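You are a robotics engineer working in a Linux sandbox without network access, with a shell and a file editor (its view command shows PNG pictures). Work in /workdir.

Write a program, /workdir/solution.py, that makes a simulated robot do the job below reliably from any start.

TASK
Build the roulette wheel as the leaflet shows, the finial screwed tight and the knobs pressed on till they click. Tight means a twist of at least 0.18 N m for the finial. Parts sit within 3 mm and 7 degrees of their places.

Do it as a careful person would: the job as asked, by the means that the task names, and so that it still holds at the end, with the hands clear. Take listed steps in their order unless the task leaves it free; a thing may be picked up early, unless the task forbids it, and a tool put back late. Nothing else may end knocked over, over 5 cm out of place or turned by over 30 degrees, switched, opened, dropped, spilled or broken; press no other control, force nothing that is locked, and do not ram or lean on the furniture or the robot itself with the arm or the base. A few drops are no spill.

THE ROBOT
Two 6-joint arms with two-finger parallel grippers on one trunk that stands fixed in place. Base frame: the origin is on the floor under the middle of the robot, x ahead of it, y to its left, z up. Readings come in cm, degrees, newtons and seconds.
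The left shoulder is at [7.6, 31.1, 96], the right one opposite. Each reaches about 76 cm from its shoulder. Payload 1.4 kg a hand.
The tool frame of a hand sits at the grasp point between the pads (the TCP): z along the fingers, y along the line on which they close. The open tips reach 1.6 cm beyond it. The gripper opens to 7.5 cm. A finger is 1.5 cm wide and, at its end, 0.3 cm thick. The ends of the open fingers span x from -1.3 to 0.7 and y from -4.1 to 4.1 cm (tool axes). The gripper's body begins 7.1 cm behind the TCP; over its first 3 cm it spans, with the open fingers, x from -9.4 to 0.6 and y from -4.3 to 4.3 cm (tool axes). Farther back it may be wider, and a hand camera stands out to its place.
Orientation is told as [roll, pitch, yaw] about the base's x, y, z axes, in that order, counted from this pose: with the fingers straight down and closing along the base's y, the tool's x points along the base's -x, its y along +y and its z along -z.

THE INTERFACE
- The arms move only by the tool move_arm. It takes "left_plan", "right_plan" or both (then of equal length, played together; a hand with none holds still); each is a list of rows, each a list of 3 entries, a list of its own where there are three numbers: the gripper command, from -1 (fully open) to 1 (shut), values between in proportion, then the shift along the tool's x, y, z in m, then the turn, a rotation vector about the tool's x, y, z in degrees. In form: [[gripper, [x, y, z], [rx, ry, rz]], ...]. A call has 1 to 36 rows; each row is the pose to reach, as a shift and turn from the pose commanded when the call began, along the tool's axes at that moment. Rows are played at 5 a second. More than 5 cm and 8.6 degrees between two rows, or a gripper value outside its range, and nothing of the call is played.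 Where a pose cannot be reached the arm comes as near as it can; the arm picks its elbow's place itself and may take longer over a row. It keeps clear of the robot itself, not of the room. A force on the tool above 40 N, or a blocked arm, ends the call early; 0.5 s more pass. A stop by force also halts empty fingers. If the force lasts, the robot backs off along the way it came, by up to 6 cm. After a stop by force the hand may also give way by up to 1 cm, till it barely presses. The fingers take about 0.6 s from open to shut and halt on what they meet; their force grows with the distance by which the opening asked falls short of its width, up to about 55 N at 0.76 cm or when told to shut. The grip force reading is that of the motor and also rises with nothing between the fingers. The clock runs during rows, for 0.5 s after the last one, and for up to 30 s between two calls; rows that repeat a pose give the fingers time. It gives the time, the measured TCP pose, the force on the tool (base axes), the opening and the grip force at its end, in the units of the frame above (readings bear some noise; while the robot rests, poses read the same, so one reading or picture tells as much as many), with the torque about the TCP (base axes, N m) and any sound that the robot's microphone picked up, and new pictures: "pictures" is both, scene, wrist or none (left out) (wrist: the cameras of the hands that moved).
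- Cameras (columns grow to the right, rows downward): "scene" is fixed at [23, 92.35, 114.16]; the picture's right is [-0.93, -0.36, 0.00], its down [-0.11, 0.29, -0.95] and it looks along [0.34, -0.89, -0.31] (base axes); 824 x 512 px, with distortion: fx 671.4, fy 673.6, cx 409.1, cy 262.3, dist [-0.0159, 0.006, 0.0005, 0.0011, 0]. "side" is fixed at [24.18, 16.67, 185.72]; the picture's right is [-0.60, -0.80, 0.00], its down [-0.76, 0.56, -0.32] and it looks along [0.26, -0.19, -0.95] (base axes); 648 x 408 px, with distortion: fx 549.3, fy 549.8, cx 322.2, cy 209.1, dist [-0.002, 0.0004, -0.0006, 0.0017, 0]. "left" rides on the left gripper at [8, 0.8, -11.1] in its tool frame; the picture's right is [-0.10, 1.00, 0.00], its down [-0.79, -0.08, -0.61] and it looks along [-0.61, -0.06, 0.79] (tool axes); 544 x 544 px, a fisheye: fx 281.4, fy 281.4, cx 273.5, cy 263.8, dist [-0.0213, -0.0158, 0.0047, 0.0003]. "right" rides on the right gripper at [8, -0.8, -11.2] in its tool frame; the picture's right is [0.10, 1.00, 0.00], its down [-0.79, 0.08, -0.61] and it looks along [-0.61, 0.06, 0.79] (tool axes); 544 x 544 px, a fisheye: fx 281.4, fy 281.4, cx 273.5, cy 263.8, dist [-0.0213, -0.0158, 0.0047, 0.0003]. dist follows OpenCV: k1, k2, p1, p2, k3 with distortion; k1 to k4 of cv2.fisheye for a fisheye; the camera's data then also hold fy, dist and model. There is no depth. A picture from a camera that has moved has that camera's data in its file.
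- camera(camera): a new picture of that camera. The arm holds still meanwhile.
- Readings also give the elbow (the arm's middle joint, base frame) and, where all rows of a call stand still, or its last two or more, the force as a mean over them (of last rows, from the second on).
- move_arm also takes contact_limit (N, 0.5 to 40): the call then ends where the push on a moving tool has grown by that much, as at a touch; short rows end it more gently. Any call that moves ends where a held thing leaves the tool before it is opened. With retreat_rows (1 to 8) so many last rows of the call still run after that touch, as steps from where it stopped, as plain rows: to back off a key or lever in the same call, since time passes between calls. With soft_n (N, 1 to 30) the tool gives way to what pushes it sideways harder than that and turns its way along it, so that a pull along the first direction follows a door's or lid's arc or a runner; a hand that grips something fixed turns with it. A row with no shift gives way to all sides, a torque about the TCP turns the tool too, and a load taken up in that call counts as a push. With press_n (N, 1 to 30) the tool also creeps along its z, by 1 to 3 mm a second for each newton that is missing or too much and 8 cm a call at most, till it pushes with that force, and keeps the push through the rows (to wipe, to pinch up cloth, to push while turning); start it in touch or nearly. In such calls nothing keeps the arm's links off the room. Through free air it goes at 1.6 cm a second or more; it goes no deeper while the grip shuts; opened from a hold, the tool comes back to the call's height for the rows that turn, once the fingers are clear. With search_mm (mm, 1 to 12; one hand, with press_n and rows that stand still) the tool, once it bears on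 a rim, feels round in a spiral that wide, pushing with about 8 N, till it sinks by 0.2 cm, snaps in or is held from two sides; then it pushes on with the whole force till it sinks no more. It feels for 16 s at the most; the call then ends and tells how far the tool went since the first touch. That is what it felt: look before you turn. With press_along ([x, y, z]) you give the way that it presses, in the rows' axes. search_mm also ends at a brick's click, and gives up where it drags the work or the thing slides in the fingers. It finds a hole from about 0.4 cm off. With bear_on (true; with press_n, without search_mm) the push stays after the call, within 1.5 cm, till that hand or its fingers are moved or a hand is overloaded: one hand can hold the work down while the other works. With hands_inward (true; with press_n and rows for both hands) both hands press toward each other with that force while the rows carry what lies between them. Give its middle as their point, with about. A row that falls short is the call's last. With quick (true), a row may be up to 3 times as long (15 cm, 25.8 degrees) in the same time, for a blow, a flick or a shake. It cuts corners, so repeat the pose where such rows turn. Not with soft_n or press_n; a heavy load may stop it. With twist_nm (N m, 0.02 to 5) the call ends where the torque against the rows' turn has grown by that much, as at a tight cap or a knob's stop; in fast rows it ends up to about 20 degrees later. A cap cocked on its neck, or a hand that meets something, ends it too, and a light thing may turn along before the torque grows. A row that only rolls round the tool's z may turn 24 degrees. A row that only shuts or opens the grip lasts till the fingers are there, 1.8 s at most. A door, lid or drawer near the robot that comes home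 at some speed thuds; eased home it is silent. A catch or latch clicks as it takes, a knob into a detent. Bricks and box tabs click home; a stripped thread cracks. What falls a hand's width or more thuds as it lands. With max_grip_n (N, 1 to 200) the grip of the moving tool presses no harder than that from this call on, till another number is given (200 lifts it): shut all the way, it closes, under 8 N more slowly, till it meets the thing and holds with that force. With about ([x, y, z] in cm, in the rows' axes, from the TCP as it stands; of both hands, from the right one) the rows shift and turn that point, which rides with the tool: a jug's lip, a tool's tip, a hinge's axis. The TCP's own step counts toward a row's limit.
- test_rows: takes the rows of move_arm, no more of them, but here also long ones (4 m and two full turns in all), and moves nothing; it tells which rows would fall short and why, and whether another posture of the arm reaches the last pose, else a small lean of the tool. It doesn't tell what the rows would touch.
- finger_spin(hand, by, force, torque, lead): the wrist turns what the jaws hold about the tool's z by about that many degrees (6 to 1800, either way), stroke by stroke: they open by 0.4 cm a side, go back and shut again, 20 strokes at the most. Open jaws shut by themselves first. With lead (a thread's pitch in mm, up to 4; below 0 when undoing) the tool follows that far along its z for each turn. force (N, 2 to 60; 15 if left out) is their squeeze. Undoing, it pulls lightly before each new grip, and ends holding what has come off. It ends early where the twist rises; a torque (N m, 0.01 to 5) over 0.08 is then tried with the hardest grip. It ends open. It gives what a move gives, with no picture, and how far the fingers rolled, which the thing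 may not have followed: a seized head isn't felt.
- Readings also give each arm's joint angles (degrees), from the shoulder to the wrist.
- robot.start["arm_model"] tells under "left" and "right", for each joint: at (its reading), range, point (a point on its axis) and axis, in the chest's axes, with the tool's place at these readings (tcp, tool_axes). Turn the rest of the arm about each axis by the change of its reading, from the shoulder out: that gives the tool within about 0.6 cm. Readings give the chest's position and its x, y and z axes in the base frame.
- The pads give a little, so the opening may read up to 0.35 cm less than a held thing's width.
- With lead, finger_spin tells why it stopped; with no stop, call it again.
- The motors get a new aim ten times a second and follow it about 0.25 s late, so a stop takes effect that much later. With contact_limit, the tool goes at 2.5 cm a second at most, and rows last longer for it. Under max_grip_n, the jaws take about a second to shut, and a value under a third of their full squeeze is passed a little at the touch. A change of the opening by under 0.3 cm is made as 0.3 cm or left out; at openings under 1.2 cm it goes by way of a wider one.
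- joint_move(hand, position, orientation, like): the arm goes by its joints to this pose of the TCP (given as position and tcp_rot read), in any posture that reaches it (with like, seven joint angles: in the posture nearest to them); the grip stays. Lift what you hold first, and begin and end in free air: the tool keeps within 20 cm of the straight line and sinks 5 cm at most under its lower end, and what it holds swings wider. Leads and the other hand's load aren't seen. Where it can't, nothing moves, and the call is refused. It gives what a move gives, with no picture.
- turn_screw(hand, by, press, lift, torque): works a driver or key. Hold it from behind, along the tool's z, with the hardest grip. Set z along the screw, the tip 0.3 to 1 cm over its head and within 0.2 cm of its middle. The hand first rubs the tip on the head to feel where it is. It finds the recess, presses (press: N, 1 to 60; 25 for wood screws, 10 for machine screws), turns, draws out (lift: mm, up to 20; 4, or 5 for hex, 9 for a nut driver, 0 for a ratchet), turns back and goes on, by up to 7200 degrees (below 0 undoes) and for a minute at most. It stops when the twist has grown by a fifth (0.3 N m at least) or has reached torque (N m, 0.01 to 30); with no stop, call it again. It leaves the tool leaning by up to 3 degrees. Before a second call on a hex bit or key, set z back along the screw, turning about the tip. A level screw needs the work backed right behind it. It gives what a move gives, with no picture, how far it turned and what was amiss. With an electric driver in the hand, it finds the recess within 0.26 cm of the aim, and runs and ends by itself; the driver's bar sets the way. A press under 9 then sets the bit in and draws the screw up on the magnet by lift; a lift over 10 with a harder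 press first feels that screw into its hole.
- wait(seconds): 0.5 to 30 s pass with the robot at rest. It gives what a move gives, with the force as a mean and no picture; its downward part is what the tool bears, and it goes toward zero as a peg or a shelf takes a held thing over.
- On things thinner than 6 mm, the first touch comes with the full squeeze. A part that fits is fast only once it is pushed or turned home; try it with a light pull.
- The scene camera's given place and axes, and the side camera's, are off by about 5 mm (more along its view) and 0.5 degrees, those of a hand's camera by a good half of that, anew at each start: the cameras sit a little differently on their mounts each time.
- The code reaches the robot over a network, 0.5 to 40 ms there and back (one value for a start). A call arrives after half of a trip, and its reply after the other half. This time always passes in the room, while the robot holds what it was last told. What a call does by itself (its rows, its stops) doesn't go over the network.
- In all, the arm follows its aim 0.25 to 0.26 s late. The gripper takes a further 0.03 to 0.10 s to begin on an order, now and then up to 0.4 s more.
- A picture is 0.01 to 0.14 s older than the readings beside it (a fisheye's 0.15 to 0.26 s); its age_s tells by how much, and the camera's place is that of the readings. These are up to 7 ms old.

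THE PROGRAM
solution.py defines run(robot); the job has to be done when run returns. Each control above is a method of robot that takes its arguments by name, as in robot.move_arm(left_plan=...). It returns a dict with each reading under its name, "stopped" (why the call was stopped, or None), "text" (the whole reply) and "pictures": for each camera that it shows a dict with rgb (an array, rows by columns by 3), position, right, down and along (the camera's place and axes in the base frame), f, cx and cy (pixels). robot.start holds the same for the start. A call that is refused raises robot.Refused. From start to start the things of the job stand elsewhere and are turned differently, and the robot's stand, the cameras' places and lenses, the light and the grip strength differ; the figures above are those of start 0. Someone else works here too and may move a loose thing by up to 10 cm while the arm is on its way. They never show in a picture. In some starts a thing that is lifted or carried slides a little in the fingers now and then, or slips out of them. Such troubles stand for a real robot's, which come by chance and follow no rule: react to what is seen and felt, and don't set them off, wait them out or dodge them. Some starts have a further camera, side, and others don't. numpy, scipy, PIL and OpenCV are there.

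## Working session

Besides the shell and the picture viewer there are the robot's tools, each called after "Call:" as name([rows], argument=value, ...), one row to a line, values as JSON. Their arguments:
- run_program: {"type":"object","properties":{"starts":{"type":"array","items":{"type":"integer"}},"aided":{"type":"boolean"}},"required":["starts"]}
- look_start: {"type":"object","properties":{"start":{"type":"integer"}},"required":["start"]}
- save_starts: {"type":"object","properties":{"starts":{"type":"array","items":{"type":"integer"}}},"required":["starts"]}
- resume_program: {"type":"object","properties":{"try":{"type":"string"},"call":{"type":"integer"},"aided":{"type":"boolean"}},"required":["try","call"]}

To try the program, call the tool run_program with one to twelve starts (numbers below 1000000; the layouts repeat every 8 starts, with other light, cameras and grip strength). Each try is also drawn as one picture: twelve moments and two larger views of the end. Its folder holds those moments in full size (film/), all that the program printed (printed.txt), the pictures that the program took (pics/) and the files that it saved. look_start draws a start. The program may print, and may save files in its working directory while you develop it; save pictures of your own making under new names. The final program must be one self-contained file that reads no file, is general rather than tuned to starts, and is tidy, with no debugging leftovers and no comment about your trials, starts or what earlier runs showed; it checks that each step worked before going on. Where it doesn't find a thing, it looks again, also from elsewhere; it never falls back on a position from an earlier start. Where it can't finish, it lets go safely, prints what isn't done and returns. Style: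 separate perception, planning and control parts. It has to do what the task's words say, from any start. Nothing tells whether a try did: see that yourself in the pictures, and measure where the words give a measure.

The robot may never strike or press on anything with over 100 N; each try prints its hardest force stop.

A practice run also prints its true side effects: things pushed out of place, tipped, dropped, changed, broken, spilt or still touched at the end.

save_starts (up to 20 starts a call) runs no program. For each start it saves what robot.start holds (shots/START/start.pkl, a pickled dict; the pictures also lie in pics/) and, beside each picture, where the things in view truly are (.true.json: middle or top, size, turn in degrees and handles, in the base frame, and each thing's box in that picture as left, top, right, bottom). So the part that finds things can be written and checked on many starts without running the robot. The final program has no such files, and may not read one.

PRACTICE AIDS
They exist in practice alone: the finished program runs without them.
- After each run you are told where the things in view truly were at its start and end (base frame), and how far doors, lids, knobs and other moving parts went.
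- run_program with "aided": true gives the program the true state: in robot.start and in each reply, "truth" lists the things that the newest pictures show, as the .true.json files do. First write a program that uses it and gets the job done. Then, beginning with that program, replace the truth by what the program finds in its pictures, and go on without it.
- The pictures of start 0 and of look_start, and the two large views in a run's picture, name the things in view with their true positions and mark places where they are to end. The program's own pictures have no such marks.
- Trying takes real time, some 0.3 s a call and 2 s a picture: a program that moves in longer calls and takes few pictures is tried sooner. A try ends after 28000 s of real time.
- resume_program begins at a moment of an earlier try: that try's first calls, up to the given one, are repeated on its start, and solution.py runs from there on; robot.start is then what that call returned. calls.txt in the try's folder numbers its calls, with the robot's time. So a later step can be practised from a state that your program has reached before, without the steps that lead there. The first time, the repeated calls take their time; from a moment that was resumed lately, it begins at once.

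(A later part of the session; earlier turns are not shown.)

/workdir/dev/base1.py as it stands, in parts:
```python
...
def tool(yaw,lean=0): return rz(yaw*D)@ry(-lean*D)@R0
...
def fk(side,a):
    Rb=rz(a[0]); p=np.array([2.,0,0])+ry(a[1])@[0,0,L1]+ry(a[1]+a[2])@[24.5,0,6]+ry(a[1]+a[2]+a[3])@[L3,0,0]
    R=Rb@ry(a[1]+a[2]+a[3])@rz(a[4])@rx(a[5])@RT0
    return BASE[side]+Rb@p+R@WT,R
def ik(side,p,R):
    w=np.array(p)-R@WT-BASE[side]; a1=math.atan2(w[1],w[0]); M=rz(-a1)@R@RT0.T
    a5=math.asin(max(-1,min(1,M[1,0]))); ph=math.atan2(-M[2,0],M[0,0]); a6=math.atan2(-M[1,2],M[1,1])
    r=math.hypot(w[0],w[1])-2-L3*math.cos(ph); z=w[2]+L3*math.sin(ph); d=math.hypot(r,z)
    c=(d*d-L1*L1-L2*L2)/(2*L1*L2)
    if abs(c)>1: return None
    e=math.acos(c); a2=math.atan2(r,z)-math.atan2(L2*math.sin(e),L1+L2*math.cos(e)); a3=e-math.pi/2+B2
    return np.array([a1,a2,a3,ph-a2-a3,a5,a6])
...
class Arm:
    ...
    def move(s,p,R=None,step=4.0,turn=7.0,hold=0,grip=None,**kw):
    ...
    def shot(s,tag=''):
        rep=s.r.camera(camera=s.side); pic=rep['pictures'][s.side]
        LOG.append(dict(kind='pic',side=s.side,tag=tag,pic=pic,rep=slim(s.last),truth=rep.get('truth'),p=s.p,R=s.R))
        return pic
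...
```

View /workdir/m1.png

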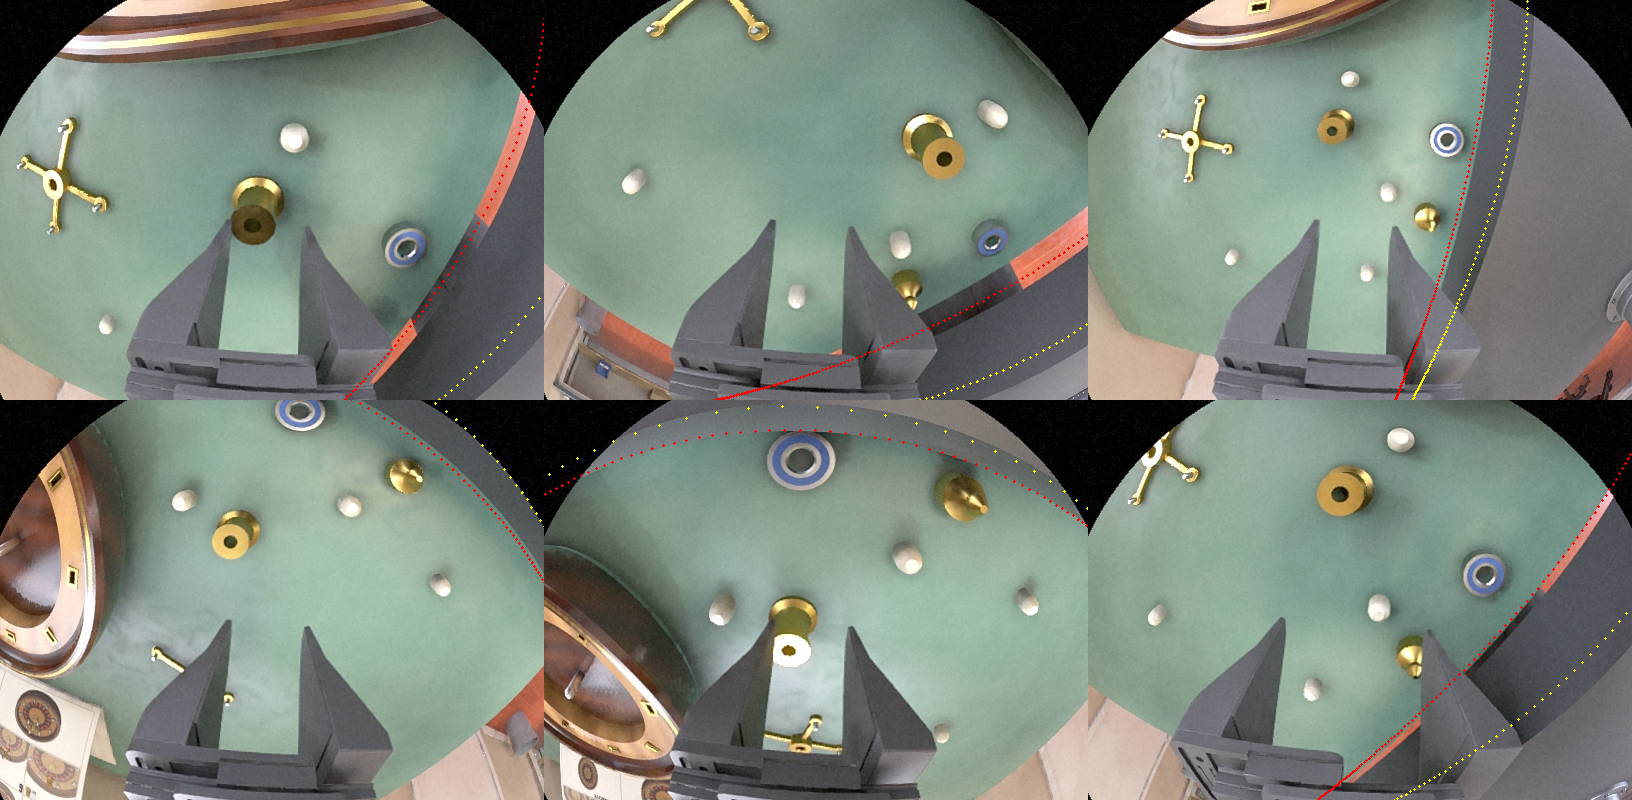

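```bash
cd /workdir
cat dev/base1.py - > solution.py <<'EOF'
def main(robot):
    c=[t for t in robot.start['truth'] if 'bowl' in t['name']][0]['centre']
    a=Arm(robot,'right'); l=Arm(robot,'left')
    l.move([28,30,100],tool(0,0))
    far=c[0]>45
    az=math.degrees(math.atan2(c[1]+30,c[0]-6))
    a.move([33,-22,96],tool(az,10))
    a.move([c[0]+1,c[1]+1,86] if far else [c[0]+6,c[1],86],tool(az,25 if far else 5),hold=2)
    a.shot('b0'); a.shot('b0')
    for j in range(6):
        for d in [0.6]*3+[-0.35]*6+[0.35]*5:
            q=ik('right',a.p,a.R); q[j]+=d*D*(1 if j<3 else 1.5)
            a.move(*fk('right',q),hold=2); a.shot('b%d'%j)
EOF
```

```text
(no output)
```

Call:
run_program(starts=[19,20], aided=true)

```text
start 19: the program ran to its end; ended at 102 s after 173 calls; force stops 0; side effects: none; picture: runs/009_start19/film.png
truly, at the start (base frame, cm): roulette bowl middle [32.9, -30.8, 76.8], turned -89.0 degrees; ball bearing middle [22.3, -5.6, 74.5], turned -118.0 degrees; roulette rotor middle [42.8, -61.1, 79.0], turned -94.0 degrees; turret middle [29.3, -6.4, 75.7], turned -73.0 degrees; handle cross middle [42.5, -4.9, 74.7], turned -10.0 degrees; ball deflector middle [20.3, -52.5, 76.0], turned -84.0 degrees; ball deflector middle [20.7, -57.1, 76.0], turned -84.0 degrees; ball deflector middle [21.2, -61.7, 76.0], turned -84.0 degrees; ball deflector middle [21.6, -66.3, 76.0], turned -84.0 degrees; ball deflector middle [25.3, -52.0, 76.0], turned -84.0 degrees; ball deflector middle [25.7, -56.6, 76.0], turned -84.0 degrees; ball deflector middle [26.2, -61.2, 76.0], turned -84.0 degrees; ball deflector middle [26.6, -65.8, 76.0], turned -84.0 degrees; finial middle [21.7, 2.2, 75.7], turned -79.0 degrees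; handle knob middle [33.5, -3.7, 74.9], turned -86.0 degrees; handle knob middle [40.5, 9.4, 74.9], turned -102.0 degrees
truly, at the end (base frame, cm): roulette bowl middle [32.9, -30.8, 76.8], turned -89.0 degrees; ball bearing middle [22.3, -5.6, 74.5], turned -118.0 degrees; roulette rotor middle [42.8, -61.1, 79.0], turned -94.0 degrees; turret middle [29.3, -6.4, 75.7], turned -73.0 degrees; handle cross middle [42.5, -4.9, 74.7], turned -10.0 degrees; ball deflector middle [20.3, -52.5, 76.0], turned -84.0 degrees; ball deflector middle [20.7, -57.1, 76.0], turned -84.0 degrees; ball deflector middle [21.2, -61.7, 76.0], turned -84.0 degrees; ball deflector middle [21.6, -66.3, 76.0], turned -84.0 degrees; ball deflector middle [25.3, -52.0, 76.0], turned -84.0 degrees; ball deflector middle [25.7, -56.6, 76.0], turned -84.0 degrees; ball deflector middle [26.2, -61.2, 76.0], turned -84.0 degrees; ball deflector middle [26.6, -65.8, 76.0], turned -84.0 degrees; finial middle [21.7, 2.2, 75.7], turned -79.0 degrees; handle knob middle [33.5, -3.7, 74.9], turned -86.0 degrees; handle knob middle [40.5, 9.4, 74.9], turned -102.0 degrees

start 20: the program ran to its end; ended at 102 s after 173 calls; force stops 0; side effects: none; picture: runs/009_start20/film.png
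truly, at the start (base frame, cm): roulette bowl middle [45.7, 2.4, 76.8], turned -46.0 degrees; ball bearing middle [22.5, 9.0, 74.5], turned -54.0 degrees; roulette rotor middle [72.7, -15.3, 79.0], turned -39.0 degrees; turret middle [26.4, 15.0, 75.7], turned -63.0 degrees; handle cross middle [33.6, 23.0, 74.7], turned 0.0 degrees; ball deflector middle [50.3, -26.1, 76.0], turned -41.0 degrees; ball deflector middle [53.8, -29.1, 76.0], turned -41.0 degrees; ball deflector middle [57.3, -32.1, 76.0], turned -41.0 degrees; ball deflector middle [60.7, -35.1, 76.0], turned -41.0 degrees; ball deflector middle [53.6, -22.3, 76.0], turned -41.0 degrees; ball deflector middle [57.0, -25.3, 76.0], turned -41.0 degrees; ball deflector middle [60.5, -28.3, 76.0], turned -41.0 degrees; ball deflector middle [64.0, -31.3, 76.0], turned -41.0 degrees; finial middle [18.4, 5.9, 75.7], turned -54.0 degrees; handle knob middle [18.1, 15.0, 74.9], turned -52.0 degrees; handle knob middle [24.1, 35.5, 74.9], turned -17.0 degrees
truly, at the end (base frame, cm): roulette bowl middle [45.7, 2.4, 76.8], turned -46.0 degrees; ball bearing middle [22.5, 9.0, 74.5], turned -54.0 degrees; roulette rotor middle [72.7, -15.3, 79.0], turned -39.0 degrees; turret middle [26.4, 15.0, 75.7], turned -63.0 degrees; handle cross middle [33.6, 23.0, 74.7], turned 0.0 degrees; ball deflector middle [50.3, -26.1, 76.0], turned -41.0 degrees; ball deflector middle [53.8, -29.1, 76.0], turned -41.0 degrees; ball deflector middle [57.3, -32.1, 76.0], turned -41.0 degrees; ball deflector middle [60.7, -35.1, 76.0], turned -41.0 degrees; ball deflector middle [53.6, -22.3, 76.0], turned -41.0 degrees; ball deflector middle [57.0, -25.3, 76.0], turned -41.0 degrees; ball deflector middle [60.5, -28.3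, 76.0], turned -41.0 degrees; ball deflector middle [64.0, -31.3, 76.0], turned -41.0 degrees; finial middle [18.4, 5.9, 75.7], turned -54.0 degrees; handle knob middle [18.1, 15.0, 74.9], turned -52.0 degrees; handle knob middle [24.1, 35.5, 74.9], turned -17.0 degrees
```

```bash
cd /workdir; ls; ls dev runs; cat dev/base1.py
```

```text
dev
m1.png
m2.png
pics
runs
shots
solution.py
src
start0
dev:
base0.py
base1.py
bowl18.pkl
bowlfit.py
cal18.py
camlib.py
core0.py
err18.pkl
errfit.py
errfit2.py
finger3d.py
hull.py
kin_probe.py
mont.py
plate.py
plate2.py

runs:
002_start2
003_start2
004_start10
005_start2
006_start18
007_start18
008_start18
009_start19
009_start20
import numpy as np, cv2, pickle, json, os, time, math
from scipy.spatial.transform import Rotation as Rot
np.set_printoptions(precision=2,suppress=True,linewidth=200)
R0=np.diag([-1.,1,-1]); RT0=np.array([[0,0,1.],[0,1,0],[-1,0,0]])
def rx(a): c,s=math.cos(a),math.sin(a); return np.array([[1,0,0],[0,c,-s],[0,s,c]])
def ry(a): c,s=math.cos(a),math.sin(a); return np.array([[c,0,s],[0,1,0],[-s,0,c]])
def rz(a): c,s=math.cos(a),math.sin(a); return np.array([[c,-s,0],[s,c,0],[0,0,1]])
D=math.pi/180
def rpy2R(r): return Rot.from_euler('xyz',r,degrees=True).as_matrix()@R0
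def R2rpy(R): return Rot.from_matrix(R@R0).as_euler('xyz',degrees=True)
def tool(yaw,lean=0): return rz(yaw*D)@ry(-lean*D)@R0
BASE={'left':np.array([6,30,96.]),'right':np.array([6,-30,96.])}
L1=26.4; L2=math.hypot(24.5,6); B2=math.atan2(6,24.5); L3=7.4; WT=np.array([4.4,0,16.63])
def canon(side,q):
    s=-1 if side=='left' else 1
    return np.array([s*q[0],q[1],q[3]-90,q[4],-s*(q[5]-90),s*q[6]])*D
def fk(side,a):
    Rb=rz(a[0]); p=np.array([2.,0,0])+ry(a[1])@[0,0,L1]+ry(a[1]+a[2])@[24.5,0,6]+ry(a[1]+a[2]+a[3])@[L3,0,0]
    R=Rb@ry(a[1]+a[2]+a[3])@rz(a[4])@rx(a[5])@RT0
    return BASE[side]+Rb@p+R@WT,R
def ik(side,p,R):
    w=np.array(p)-R@WT-BASE[side]; a1=math.atan2(w[1],w[0]); M=rz(-a1)@R@RT0.T
    a5=math.asin(max(-1,min(1,M[1,0]))); ph=math.atan2(-M[2,0],M[0,0]); a6=math.atan2(-M[1,2],M[1,1])
    r=math.hypot(w[0],w[1])-2-L3*math.cos(ph); z=w[2]+L3*math.sin(ph); d=math.hypot(r,z)
    c=(d*d-L1*L1-L2*L2)/(2*L1*L2)
    if abs(c)>1: return None
    e=math.acos(c); a2=math.atan2(r,z)-math.atan2(L2*math.sin(e),L1+L2*math.cos(e)); a3=e-math.pi/2+B2
    return np.array([a1,a2,a3,ph-a2-a3,a5,a6])
def ok(side,p,R):
    a=ik(side,p,R)
    if a is None: return False
    a=a/D
    return -86<a[1]<116 and -66<a[2]<83 and abs(a[3])<86 and abs(a[4])<86 and abs(a[5])<116
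LOG=[]
def save_log(name='log.pkl'): pickle.dump(LOG,open(name,'wb'))
def slim(rep): return {k:v for k,v in rep.items() if k not in('pictures','scene','side','left','right')}
class Arm:
    def __init__(s,robot,side):
        s.r=robot; s.side=side; s.last=robot.start; s.grip=-1
        s.p,s.R=s.meas()
    def meas(s,rep=None):
        rep=rep or s.last
        return np.array(rep[s.side+'_position'],float),rpy2R(rep[s.side+'_tcp_rot'])
    def row(s,p,R,g=None):
        return [s.grip if g is None else g,list(s.R.T@(np.array(p,float)-s.p)/100),list(Rot.from_matrix(s.R.T@R).as_rotvec(degrees=True))]
    def play(s,poses,**kw):
        rows=[s.row(*x) for x in poses]
        rep=s.r.move_arm(**{s.side+'_plan':rows},**kw)
        s.last=rep; s.p=np.array(poses[-1][0],float); s.R=poses[-1][1]
        LOG.append(dict(kind='move',side=s.side,p=s.p,R=s.R,kw=kw,rep=slim(rep)))
        return rep
    def move(s,p,R=None,step=4.0,turn=7.0,hold=0,grip=None,**kw):
        R=s.R if R is None else R; p=np.array(p,float)
        if grip is not None: s.grip=grip
        rv=Rot.from_matrix(s.R.T@R).as_rotvec()
        n=max(1,int(np.ceil(max(np.linalg.norm(p-s.p)/step,np.linalg.norm(rv)/D/turn))))
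        poses=[(s.p+(p-s.p)*k/n,s.R@Rot.from_rotvec(rv*k/n).as_matrix()) for k in range(1,n+1)]
        bad=[k for k,x in enumerate(poses) if not ok(s.side,*x)]
        if bad: print('UNREACHABLE',p,R2rpy(R),bad,n); return None
        return s.play(poses+[poses[-1]]*hold,**kw)
    def shot(s,tag=''):
        rep=s.r.camera(camera=s.side); pic=rep['pictures'][s.side]
        LOG.append(dict(kind='pic',side=s.side,tag=tag,pic=pic,rep=slim(s.last),truth=rep.get('truth'),p=s.p,R=s.R))
        return pic
    def q(s): return ik(s.side,*s.meas())
    def qerr(s): return (ik(s.side,s.p,s.R)-s.q())/D
def run(robot):
    try: main(robot)
    finally: save_log()
```

```bash
cd /workdir; cat dev/core0.py dev/bowlfit.py; cat dev/cal18.py dev/mont.py; cat solution.py | tail -50
```

```text
import numpy as np, cv2, math, pickle, sys
from scipy.spatial.transform import Rotation as Rot
from base1 import *
def rotv(v): return cv2.Rodrigues(np.asarray(v,float))[0]
def logr(R): return cv2.Rodrigues(R)[0].ravel()
class View:
    def __init__(s,pic):
        s.rgb=pic['rgb']; s.p=np.array(pic['position'],float); R=np.array([pic['right'],pic['down'],pic['along']],float).T
        u,_,vt=np.linalg.svd(R); s.R=u@vt
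        s.f=np.array([pic['f'],pic.get('fy',pic['f'])]); s.c=np.array([pic['cx'],pic['cy']]); s.k=np.array(pic['dist'],float)
        im=s.rgb.astype(np.float32); g=np.log(cv2.GaussianBlur(im,(0,0),0.6)+12)
        s.feat=np.dstack([g.mean(2),1.5*(g[...,0]-g[...,1]),1.5*(g[...,:2].mean(2)-g[...,2])]).astype(np.float32)
        s.mask=np.zeros(im.shape[:2],np.uint8); cv2.circle(s.mask,(int(s.c[0]),int(s.c[1])),288,1,-1); s.mask[:4]=0; s.mask[-4:]=0; s.mask[:,:4]=0; s.mask[:,-4:]=0
    def pix(s,q):
        r=np.hypot(q[...,0],q[...,1])+1e-12; t=np.arctan2(r,q[...,2]); k=s.k; t2=np.minimum(t*t,2.5)
        td=t*(1+t2*(k[0]+t2*(k[1]+t2*(k[2]+t2*k[3]))))
        return q[...,:2]*(td/r)[...,None]*s.f+s.c
    def proj(s,P,p=None,R=None): return s.pix((P-(s.p if p is None else p))@(s.R if R is None else R))
    def rayc(s,uv):
        n=(np.asarray(uv,float)-s.c)/s.f; td=np.linalg.norm(n,axis=-1)+1e-12; t=td.copy(); k=s.k
        for _ in range(8): t2=t*t; t=td/(1+t2*(k[0]+t2*(k[1]+t2*(k[2]+t2*k[3]))))
        return np.concatenate([n*(np.sin(t)/td)[...,None],np.cos(t)[...,None]],-1)
    def free(s,uv):
        u=np.clip(np.round(uv).astype(int),0,543); return s.mask[u[...,1],u[...,0]]>0
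def samp(im,uv): return cv2.remap(im,uv[...,0].astype(np.float32),uv[...,1].astype(np.float32),cv2.INTER_CUBIC,borderMode=cv2.BORDER_REPLICATE)
def peaks(v,uv,n,reach,sign,K=4,step=0.5,along=1.5):
    d=np.arange(-reach-1,reach+1.01,step); t=np.c_[-n[:,1],n[:,0]]
    P=uv[:,None]+n[:,None]*d[None,:,None]
    prof=sum(samp(v.feat,P+t[:,None]*a) for a in(-along,0,along))/3
    k=int(round(0.5/step)) or 1
    g=(prof[:,2*k:]-prof[:,:-2*k])/(2*k*step); d=d[k:-k]; P=P[:,k:-k]
    S=np.linalg.norm(g,axis=2); signed=np.abs(sign).sum(1)>0
    S=np.where(signed[:,None]&((g*sign[:,None]).sum(2)<0),0,S)*v.free(P)
    a,b,c=S[:,:-2],S[:,1:-1],S[:,2:]
    pk=np.where((b>a)&(b>=c)&(a>0)&(c>0),b,0); off=d[1:-1]+step*0.5*(a-c)/np.minimum(a-2*b+c,-1e-9)
    i=np.argsort(-pk,1)[:,:K]; return np.take_along_axis(off,i,1),np.take_along_axis(pk,i,1)
def fit(v,fun,x,prior,sched,x0=None):
    """fun(x)->(uv,uv2,sign,ok)"""
    x=np.array(x,float); x0=x.copy() if x0 is None else x0; Wp=np.diag(1/np.array(prior,float)**2)
    for reach,sig in sched:
        uv,uv2,sign,ok=fun(x); t=uv2-uv; t/=np.linalg.norm(t,axis=1)[:,None]+1e-12; n=np.c_[-t[:,1],t[:,0]]
        ok=ok&v.free(uv); J=np.stack([((fun(x+1e-4*e)[0]-uv)*n).sum(1)/1e-4 for e in np.eye(len(x))],1)[ok]
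        off,st=peaks(v,uv[ok],n[ok],reach,sign[ok],step=0.5 if reach<8 else 1.0); w0=st**2/(st**2+0.06**2)*np.sqrt(st/(st.max(1,keepdims=True)+1e-9))
        dx=np.zeros(len(x))
        for s in np.geomspace(reach*0.6,sig,10):
            r=off-(J@dx)[:,None]; w=w0*np.exp(-r*r/(2*s*s)); w=w/(w.sum(1,keepdims=True)+0.15)
            W=w.sum(1); H=(J*W[:,None]).T@J/s**2*0.3+Wp
            dx=np.linalg.solve(H,J.T@(w*off).sum(1)/s**2*0.3+Wp@(x0-x))
        x=x+dx
    tgt=uv[ok]+n[ok]*((w*off).sum(1)/(W+1e-9))[:,None]
    return x,dict(ok=ok,W=W,tgt=tgt,n=n[ok],H=H,res=(w*r).sum(1)/(W+1e-9))
def circle(r,z,N):
    a=np.arange(N)*2*np.pi/N; return np.c_[r*np.cos(a),r*np.sin(a),np.full(N,z)],np.c_[-np.sin(a),np.cos(a),0*a]
def poly(C,N,m=0.15):
    C=np.array(C,float); P=[];T=[]
    for a,b,n in zip(C,np.roll(C,-1,0),N):
        if n: s=np.linspace(m,1-m,n)[:,None]; P.append(a+(b-a)*s); T.append(np.tile((b-a)/np.linalg.norm(b-a),(n,1)))
    return np.vstack(P),np.vstack(T)
def rect(a,b,z,N): return poly([[a,b,z],[-a,b,z],[-a,-b,z],[a,-b,z]],N,0.2)
def draw(v,uv,s=2,col=(0,0,255),im=None):
    if im is None: im=cv2.resize((255*(v.rgb[:,:,::-1]/255.)**0.75).astype(np.uint8),None,fx=s,fy=s,interpolation=cv2.INTER_CUBIC)
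    for u in uv: cv2.circle(im,tuple(np.round(((u+.5)*s-.5)*8).astype(int)),8,col,-1,shift=3)
    return im
from core0 import *; from mont import mont
G=dict(rA=9.25,zA=3.0,rB=12.7,zB=3.8,rC=9.25,zC=0.8,rD=14.35,zD=5.65,rE=14.75,zE=5.65,rs=11.0,zs=3.6,a=0.6,b=0.3,fa=0.9,fb=0.6,zf=3.6)
def model(G):
    P=[];T=[];g=[]
    for i,k in enumerate('ABCDE'):
        p,t=circle(G['r'+k],G['z'+k],120); P.append(p);T.append(t);g+=[i]*120
    for k in range(8):
        for gi,(a,b,z) in((5,(G['a'],G['b'],G['zs'])),(6,(G['fa'],G['fb'],G['zf']))):
            p,t=rect(a,b,z,(5,3,5,3)); Q=rz(np.pi/2*(1-k%2)); W=rz(k*np.pi/4)
            P.append((p@Q.T+[G['rs'],0,0])@W.T); T.append(t@Q.T@W.T); g+=[gi]*16
    return np.vstack(P),np.vstack(T),np.array(g)
SG=np.array([[1,0,0],[-1,0,-1],[1,0,1],[1,0,1],[-1,0,-1],[1,0,0],[0,0,0.]])
def fingers(v):
    cv2.fillPoly(v.mask,[np.array([[205,220],[80,360],[130,460],[190,544],[350,544],[445,350],[345,228],[330,385],[212,360]])],0)
def pose(v,x): return v.p+x[:3],rotv(x[3:])@v.R
def fitbowl(v,G,c,yaw,x=None):
    P,T,g=model(G); Q=rz(yaw); Pw=P@Q.T+c; Tw=T@Q.T
    def mk(groups):
        def fun(x):
            p,R=pose(v,x); d=(p-Pw); ok=np.isin(g,groups)
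            rad=((Pw-c)[:,:2]*d[:,:2]).sum(1)/np.linalg.norm((Pw-c)[:,:2],axis=1)
            ok&=~((g==2)&(rad>-0.5))&~((g==0)&(rad>-0.0)&False)&~((g==1)&(rad>0.5*d[:,2]))
            sg=SG[g].copy(); sg[(g==0)&(rad>0)]=[1,0,1]
            return v.proj(Pw,p,R),v.proj(Pw+0.01*Tw,p,R),sg,ok
        return fun
    pr=[1,1,1,.06,.06,.06]; z=np.zeros(6)
    if x is None:
        x,_=fit(v,mk([0,1]),z,[.3,.3,.3,.05,.05,.05],[(25,5),(12,2)])
        x,_=fit(v,mk([0,1,5]),x,pr,[(8,1.5)],z)
    x,i=fit(v,mk([0,1,2,3,4,5,6]),x,pr,[(4,1),(2.5,.7)],z)
    i['uv']=mk([0])(x)[0]; i['g']=g
    return x,i
if __name__=='__main__':
    L=[e for e in pickle.load(open('../runs/006_start18/log.pkl','rb')) if e['kind']=='pic' and e['tag']=='bowl']
    c=np.array([34.1,-30.6,74]); yaw=-91*D
    V=[View(e['pic']) for e in L]
    for v in V: fingers(v)
    X=[None]*len(V); keys=list(G)
    for it in range(8):
        I=[]
        for k,v in enumerate(V):
            X[k],i=fitbowl(v,G,c,yaw,X[k] if it%3 else None); I.append(i)
        ng=len(keys); H=np.zeros((ng+6*len(V),)*2); b=np.zeros(len(H)); Q=rz(yaw)
        Ps=[model({**G,kk:G[kk]+1e-4})[0] for kk in keys]; P0=model(G)[0]
        for k,(v,i) in enumerate(zip(V,I)):
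            f=lambda P,x:((v.proj(P[i['ok']]@Q.T+c,*pose(v,x))-i['tgt'])*i['n']).sum(1)
            r=f(P0,X[k]); J=np.stack([(f(P,X[k])-r)/1e-4 for P in Ps]+[(f(P0,X[k]+1e-4*e)-r)/1e-4 for e in np.eye(6)],1)
            idx=np.r_[np.arange(ng),ng+6*k+np.arange(6)]; H[np.ix_(idx,idx)]+=(J*i['W'][:,None]).T@J; b[idx]-=J.T@(r*i['W'])
            pw=1/np.array([.5,.5,.5,.06,.06,.06])**2; H[idx[ng:],idx[ng:]]+=pw; b[idx[ng:]]-=pw*X[k]
        H[keys.index('zD'),keys.index('zD')]+=1e6
        d=np.linalg.solve(H+1e-3*np.eye(len(H)),b)
        for j,kk in enumerate(keys): G[kk]+=d[j]
        for k in range(len(V)): X[k]=X[k]+d[ng+6*k:ng+6*k+6]
        print(np.mean([i['W'].mean() for i in I]),{k:round(float(x),3) for k,x in G.items()})
    for gi in range(7):
        r=np.concatenate([i['res'][(i['g'][i['ok']]==gi)&(i['W']>.5)] for i in I]); W=np.concatenate([i['W'][i['g'][i['ok']]==gi] for i in I]); print(gi,r.std().round(2),W.mean().round(2))
    print(np.round([i['W'].mean() for i in I],2))
    pickle.dump((G,X),open('bowl18.pkl','wb'))
    mont([draw(V[k],I[k]['uv'][I[k]['ok']])[:700,100:1000] for k in(0,3)],2)
from core0 import *; from mont import mont
TH=np.array([0.51,-0.94,1.33,-2.16,-1.96,2.2])*D
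def view18(e):
    v=View(e['pic']); side=e['side']; p=np.array(e['rep'][side+'_position']); R=rpy2R(e['rep'][side+'_tcp_rot'])
    cR=R.T@v.R; cp=R.T@(v.p-p)
    pt,Rt=fk(side,ik(side,p,R)+TH); v.p=pt+Rt@(cp+[-.13,.43,-.23])+[-.43,.1,.38]; v.R=Rt@cR
    cv2.fillPoly(v.mask,[np.array([[200,220],[80,360],[130,460],[190,544],[350,544],[445,350],[350,228],[335,228],[328,385],[200,360],[212,225]])],0)
    return v
def pics(tag,run='006_start18'): return [e for e in pickle.load(open(f'../runs/{run}/log.pkl','rb')) if e['kind']=='pic' and e['tag']==tag]
def unwrap(v,c,w,z0,z1,sc):
    d=np.r_[c[:2],0]-np.r_[v.p[:2],0]; d/=np.linalg.norm(d); u=np.array([d[1],-d[0],0])
    Z,X=np.meshgrid(np.arange(z1,z0,-1/sc),np.arange(-w,w,1/sc),indexing='ij')
    im=samp((255*(v.rgb[:,:,::-1]/255.)**0.7).astype(np.uint8),v.proj(np.r_[c[:2],74]+X[...,None]*u+Z[...,None]*[0,0,1]))
    for z in np.arange(np.ceil(z0),z1):
        y=int((z1-z)*sc); cv2.putText(im,str(int(z)),(0,y),0,.4,(0,0,255))
        for x in np.arange(-int(w),int(w)+1): cv2.drawMarker(im,(int((x+w)*sc),y),(0,0,255),0,5)
    return im
if __name__=='__main__':
    S=[view18(e) for e in pics('small')]; C=[view18(e) for e in pics('cross')]; Ro=[view18(e) for e in pics('rotor')]
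    ims=[unwrap(S[1],np.array([28.1,-7.8]),2.5,-1.5,4.5,70),unwrap(S[4],np.array([18.2,.9]),2.5,-1.5,4.5,70),unwrap(S[4],np.array([17.6,-7.4]),2.5,-1.5,4.5,70),unwrap(S[1],np.array([26.8,-12.2]),2.5,-1.5,4.5,70)]
    cv2.imwrite('../m1.png',np.vstack([np.hstack(ims)[:,:1400],np.hstack([unwrap(Ro[4],np.array([42.3,-59.8]),10,-3,11,40)[:560,:800],unwrap(C[2],np.array([43.6,-6.9]),6,-6.2,5,50)[:560,:600]])]))
import cv2,numpy as np,sys
def mont(ims,cols,out='/workdir/m1.png'):
    h=max(i.shape[0] for i in ims); w=max(i.shape[1] for i in ims)
    ims=[cv2.copyMakeBorder(i,0,h-i.shape[0],0,w-i.shape[1],cv2.BORDER_CONSTANT) for i in ims]
    while len(ims)%cols: ims.append(np.zeros_like(ims[0]))
    cv2.imwrite(out,np.vstack([np.hstack(ims[k:k+cols]) for k in range(0,len(ims),cols)]))
    return -86<a[1]<116 and -66<a[2]<83 and abs(a[3])<86 and abs(a[4])<86 and abs(a[5])<116
LOG=[]
def save_log(name='log.pkl'): pickle.dump(LOG,open(name,'wb'))
def slim(rep): return {k:v for k,v in rep.items() if k not in('pictures','scene','side','left','right')}
class Arm:
    def __init__(s,robot,side):
        s.r=robot; s.side=side; s.last=robot.start; s.grip=-1
        s.p,s.R=s.meas()
    def meas(s,rep=None):
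        rep=rep or s.last
        return np.array(rep[s.side+'_position'],float),rpy2R(rep[s.side+'_tcp_rot'])
    def row(s,p,R,g=None):
        return [s.grip if g is None else g,list(s.R.T@(np.array(p,float)-s.p)/100),list(Rot.from_matrix(s.R.T@R).as_rotvec(degrees=True))]
    def play(s,poses,**kw):
        rows=[s.row(*x) for x in poses]
        rep=s.r.move_arm(**{s.side+'_plan':rows},**kw)
        s.last=rep; s.p=np.array(poses[-1][0],float); s.R=poses[-1][1]
        LOG.append(dict(kind='move',side=s.side,p=s.p,R=s.R,kw=kw,rep=slim(rep)))
        return rep
    def move(s,p,R=None,step=4.0,turn=7.0,hold=0,grip=None,**kw):
        R=s.R if R is None else R; p=np.array(p,float)
        if grip is not None: s.grip=grip
        rv=Rot.from_matrix(s.R.T@R).as_rotvec()
        n=max(1,int(np.ceil(max(np.linalg.norm(p-s.p)/step,np.linalg.norm(rv)/D/turn))))
        poses=[(s.p+(p-s.p)*k/n,s.R@Rot.from_rotvec(rv*k/n).as_matrix()) for k in range(1,n+1)]
        bad=[k for k,x in enumerate(poses) if not ok(s.side,*x)]
        if bad: print('UNREACHABLE',p,R2rpy(R),bad,n); return None
        return s.play(poses+[poses[-1]]*hold,**kw)
    def shot(s,tag=''):
        rep=s.r.camera(camera=s.side); pic=rep['pictures'][s.side]
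        LOG.append(dict(kind='pic',side=s.side,tag=tag,pic=pic,rep=slim(s.last),truth=rep.get('truth'),p=s.p,R=s.R))
        return pic
    def q(s): return ik(s.side,*s.meas())
    def qerr(s): return (ik(s.side,s.p,s.R)-s.q())/D
def run(robot):
    try: main(robot)
    finally: save_log()
def main(robot):
    c=[t for t in robot.start['truth'] if 'bowl' in t['name']][0]['centre']
    a=Arm(robot,'right'); l=Arm(robot,'left')
    l.move([28,30,100],tool(0,0))
    far=c[0]>45
    az=math.degrees(math.atan2(c[1]+30,c[0]-6))
    a.move([33,-22,96],tool(az,10))
    a.move([c[0]+1,c[1]+1,86] if far else [c[0]+6,c[1],86],tool(az,25 if far else 5),hold=2)
    a.shot('b0'); a.shot('b0')
    for j in range(6):
        for d in [0.6]*3+[-0.35]*6+[0.35]*5:
            q=ik('right',a.p,a.R); q[j]+=d*D*(1 if j<3 else 1.5)
            a.move(*fk('right',q),hold=2); a.shot('b%d'%j)
```

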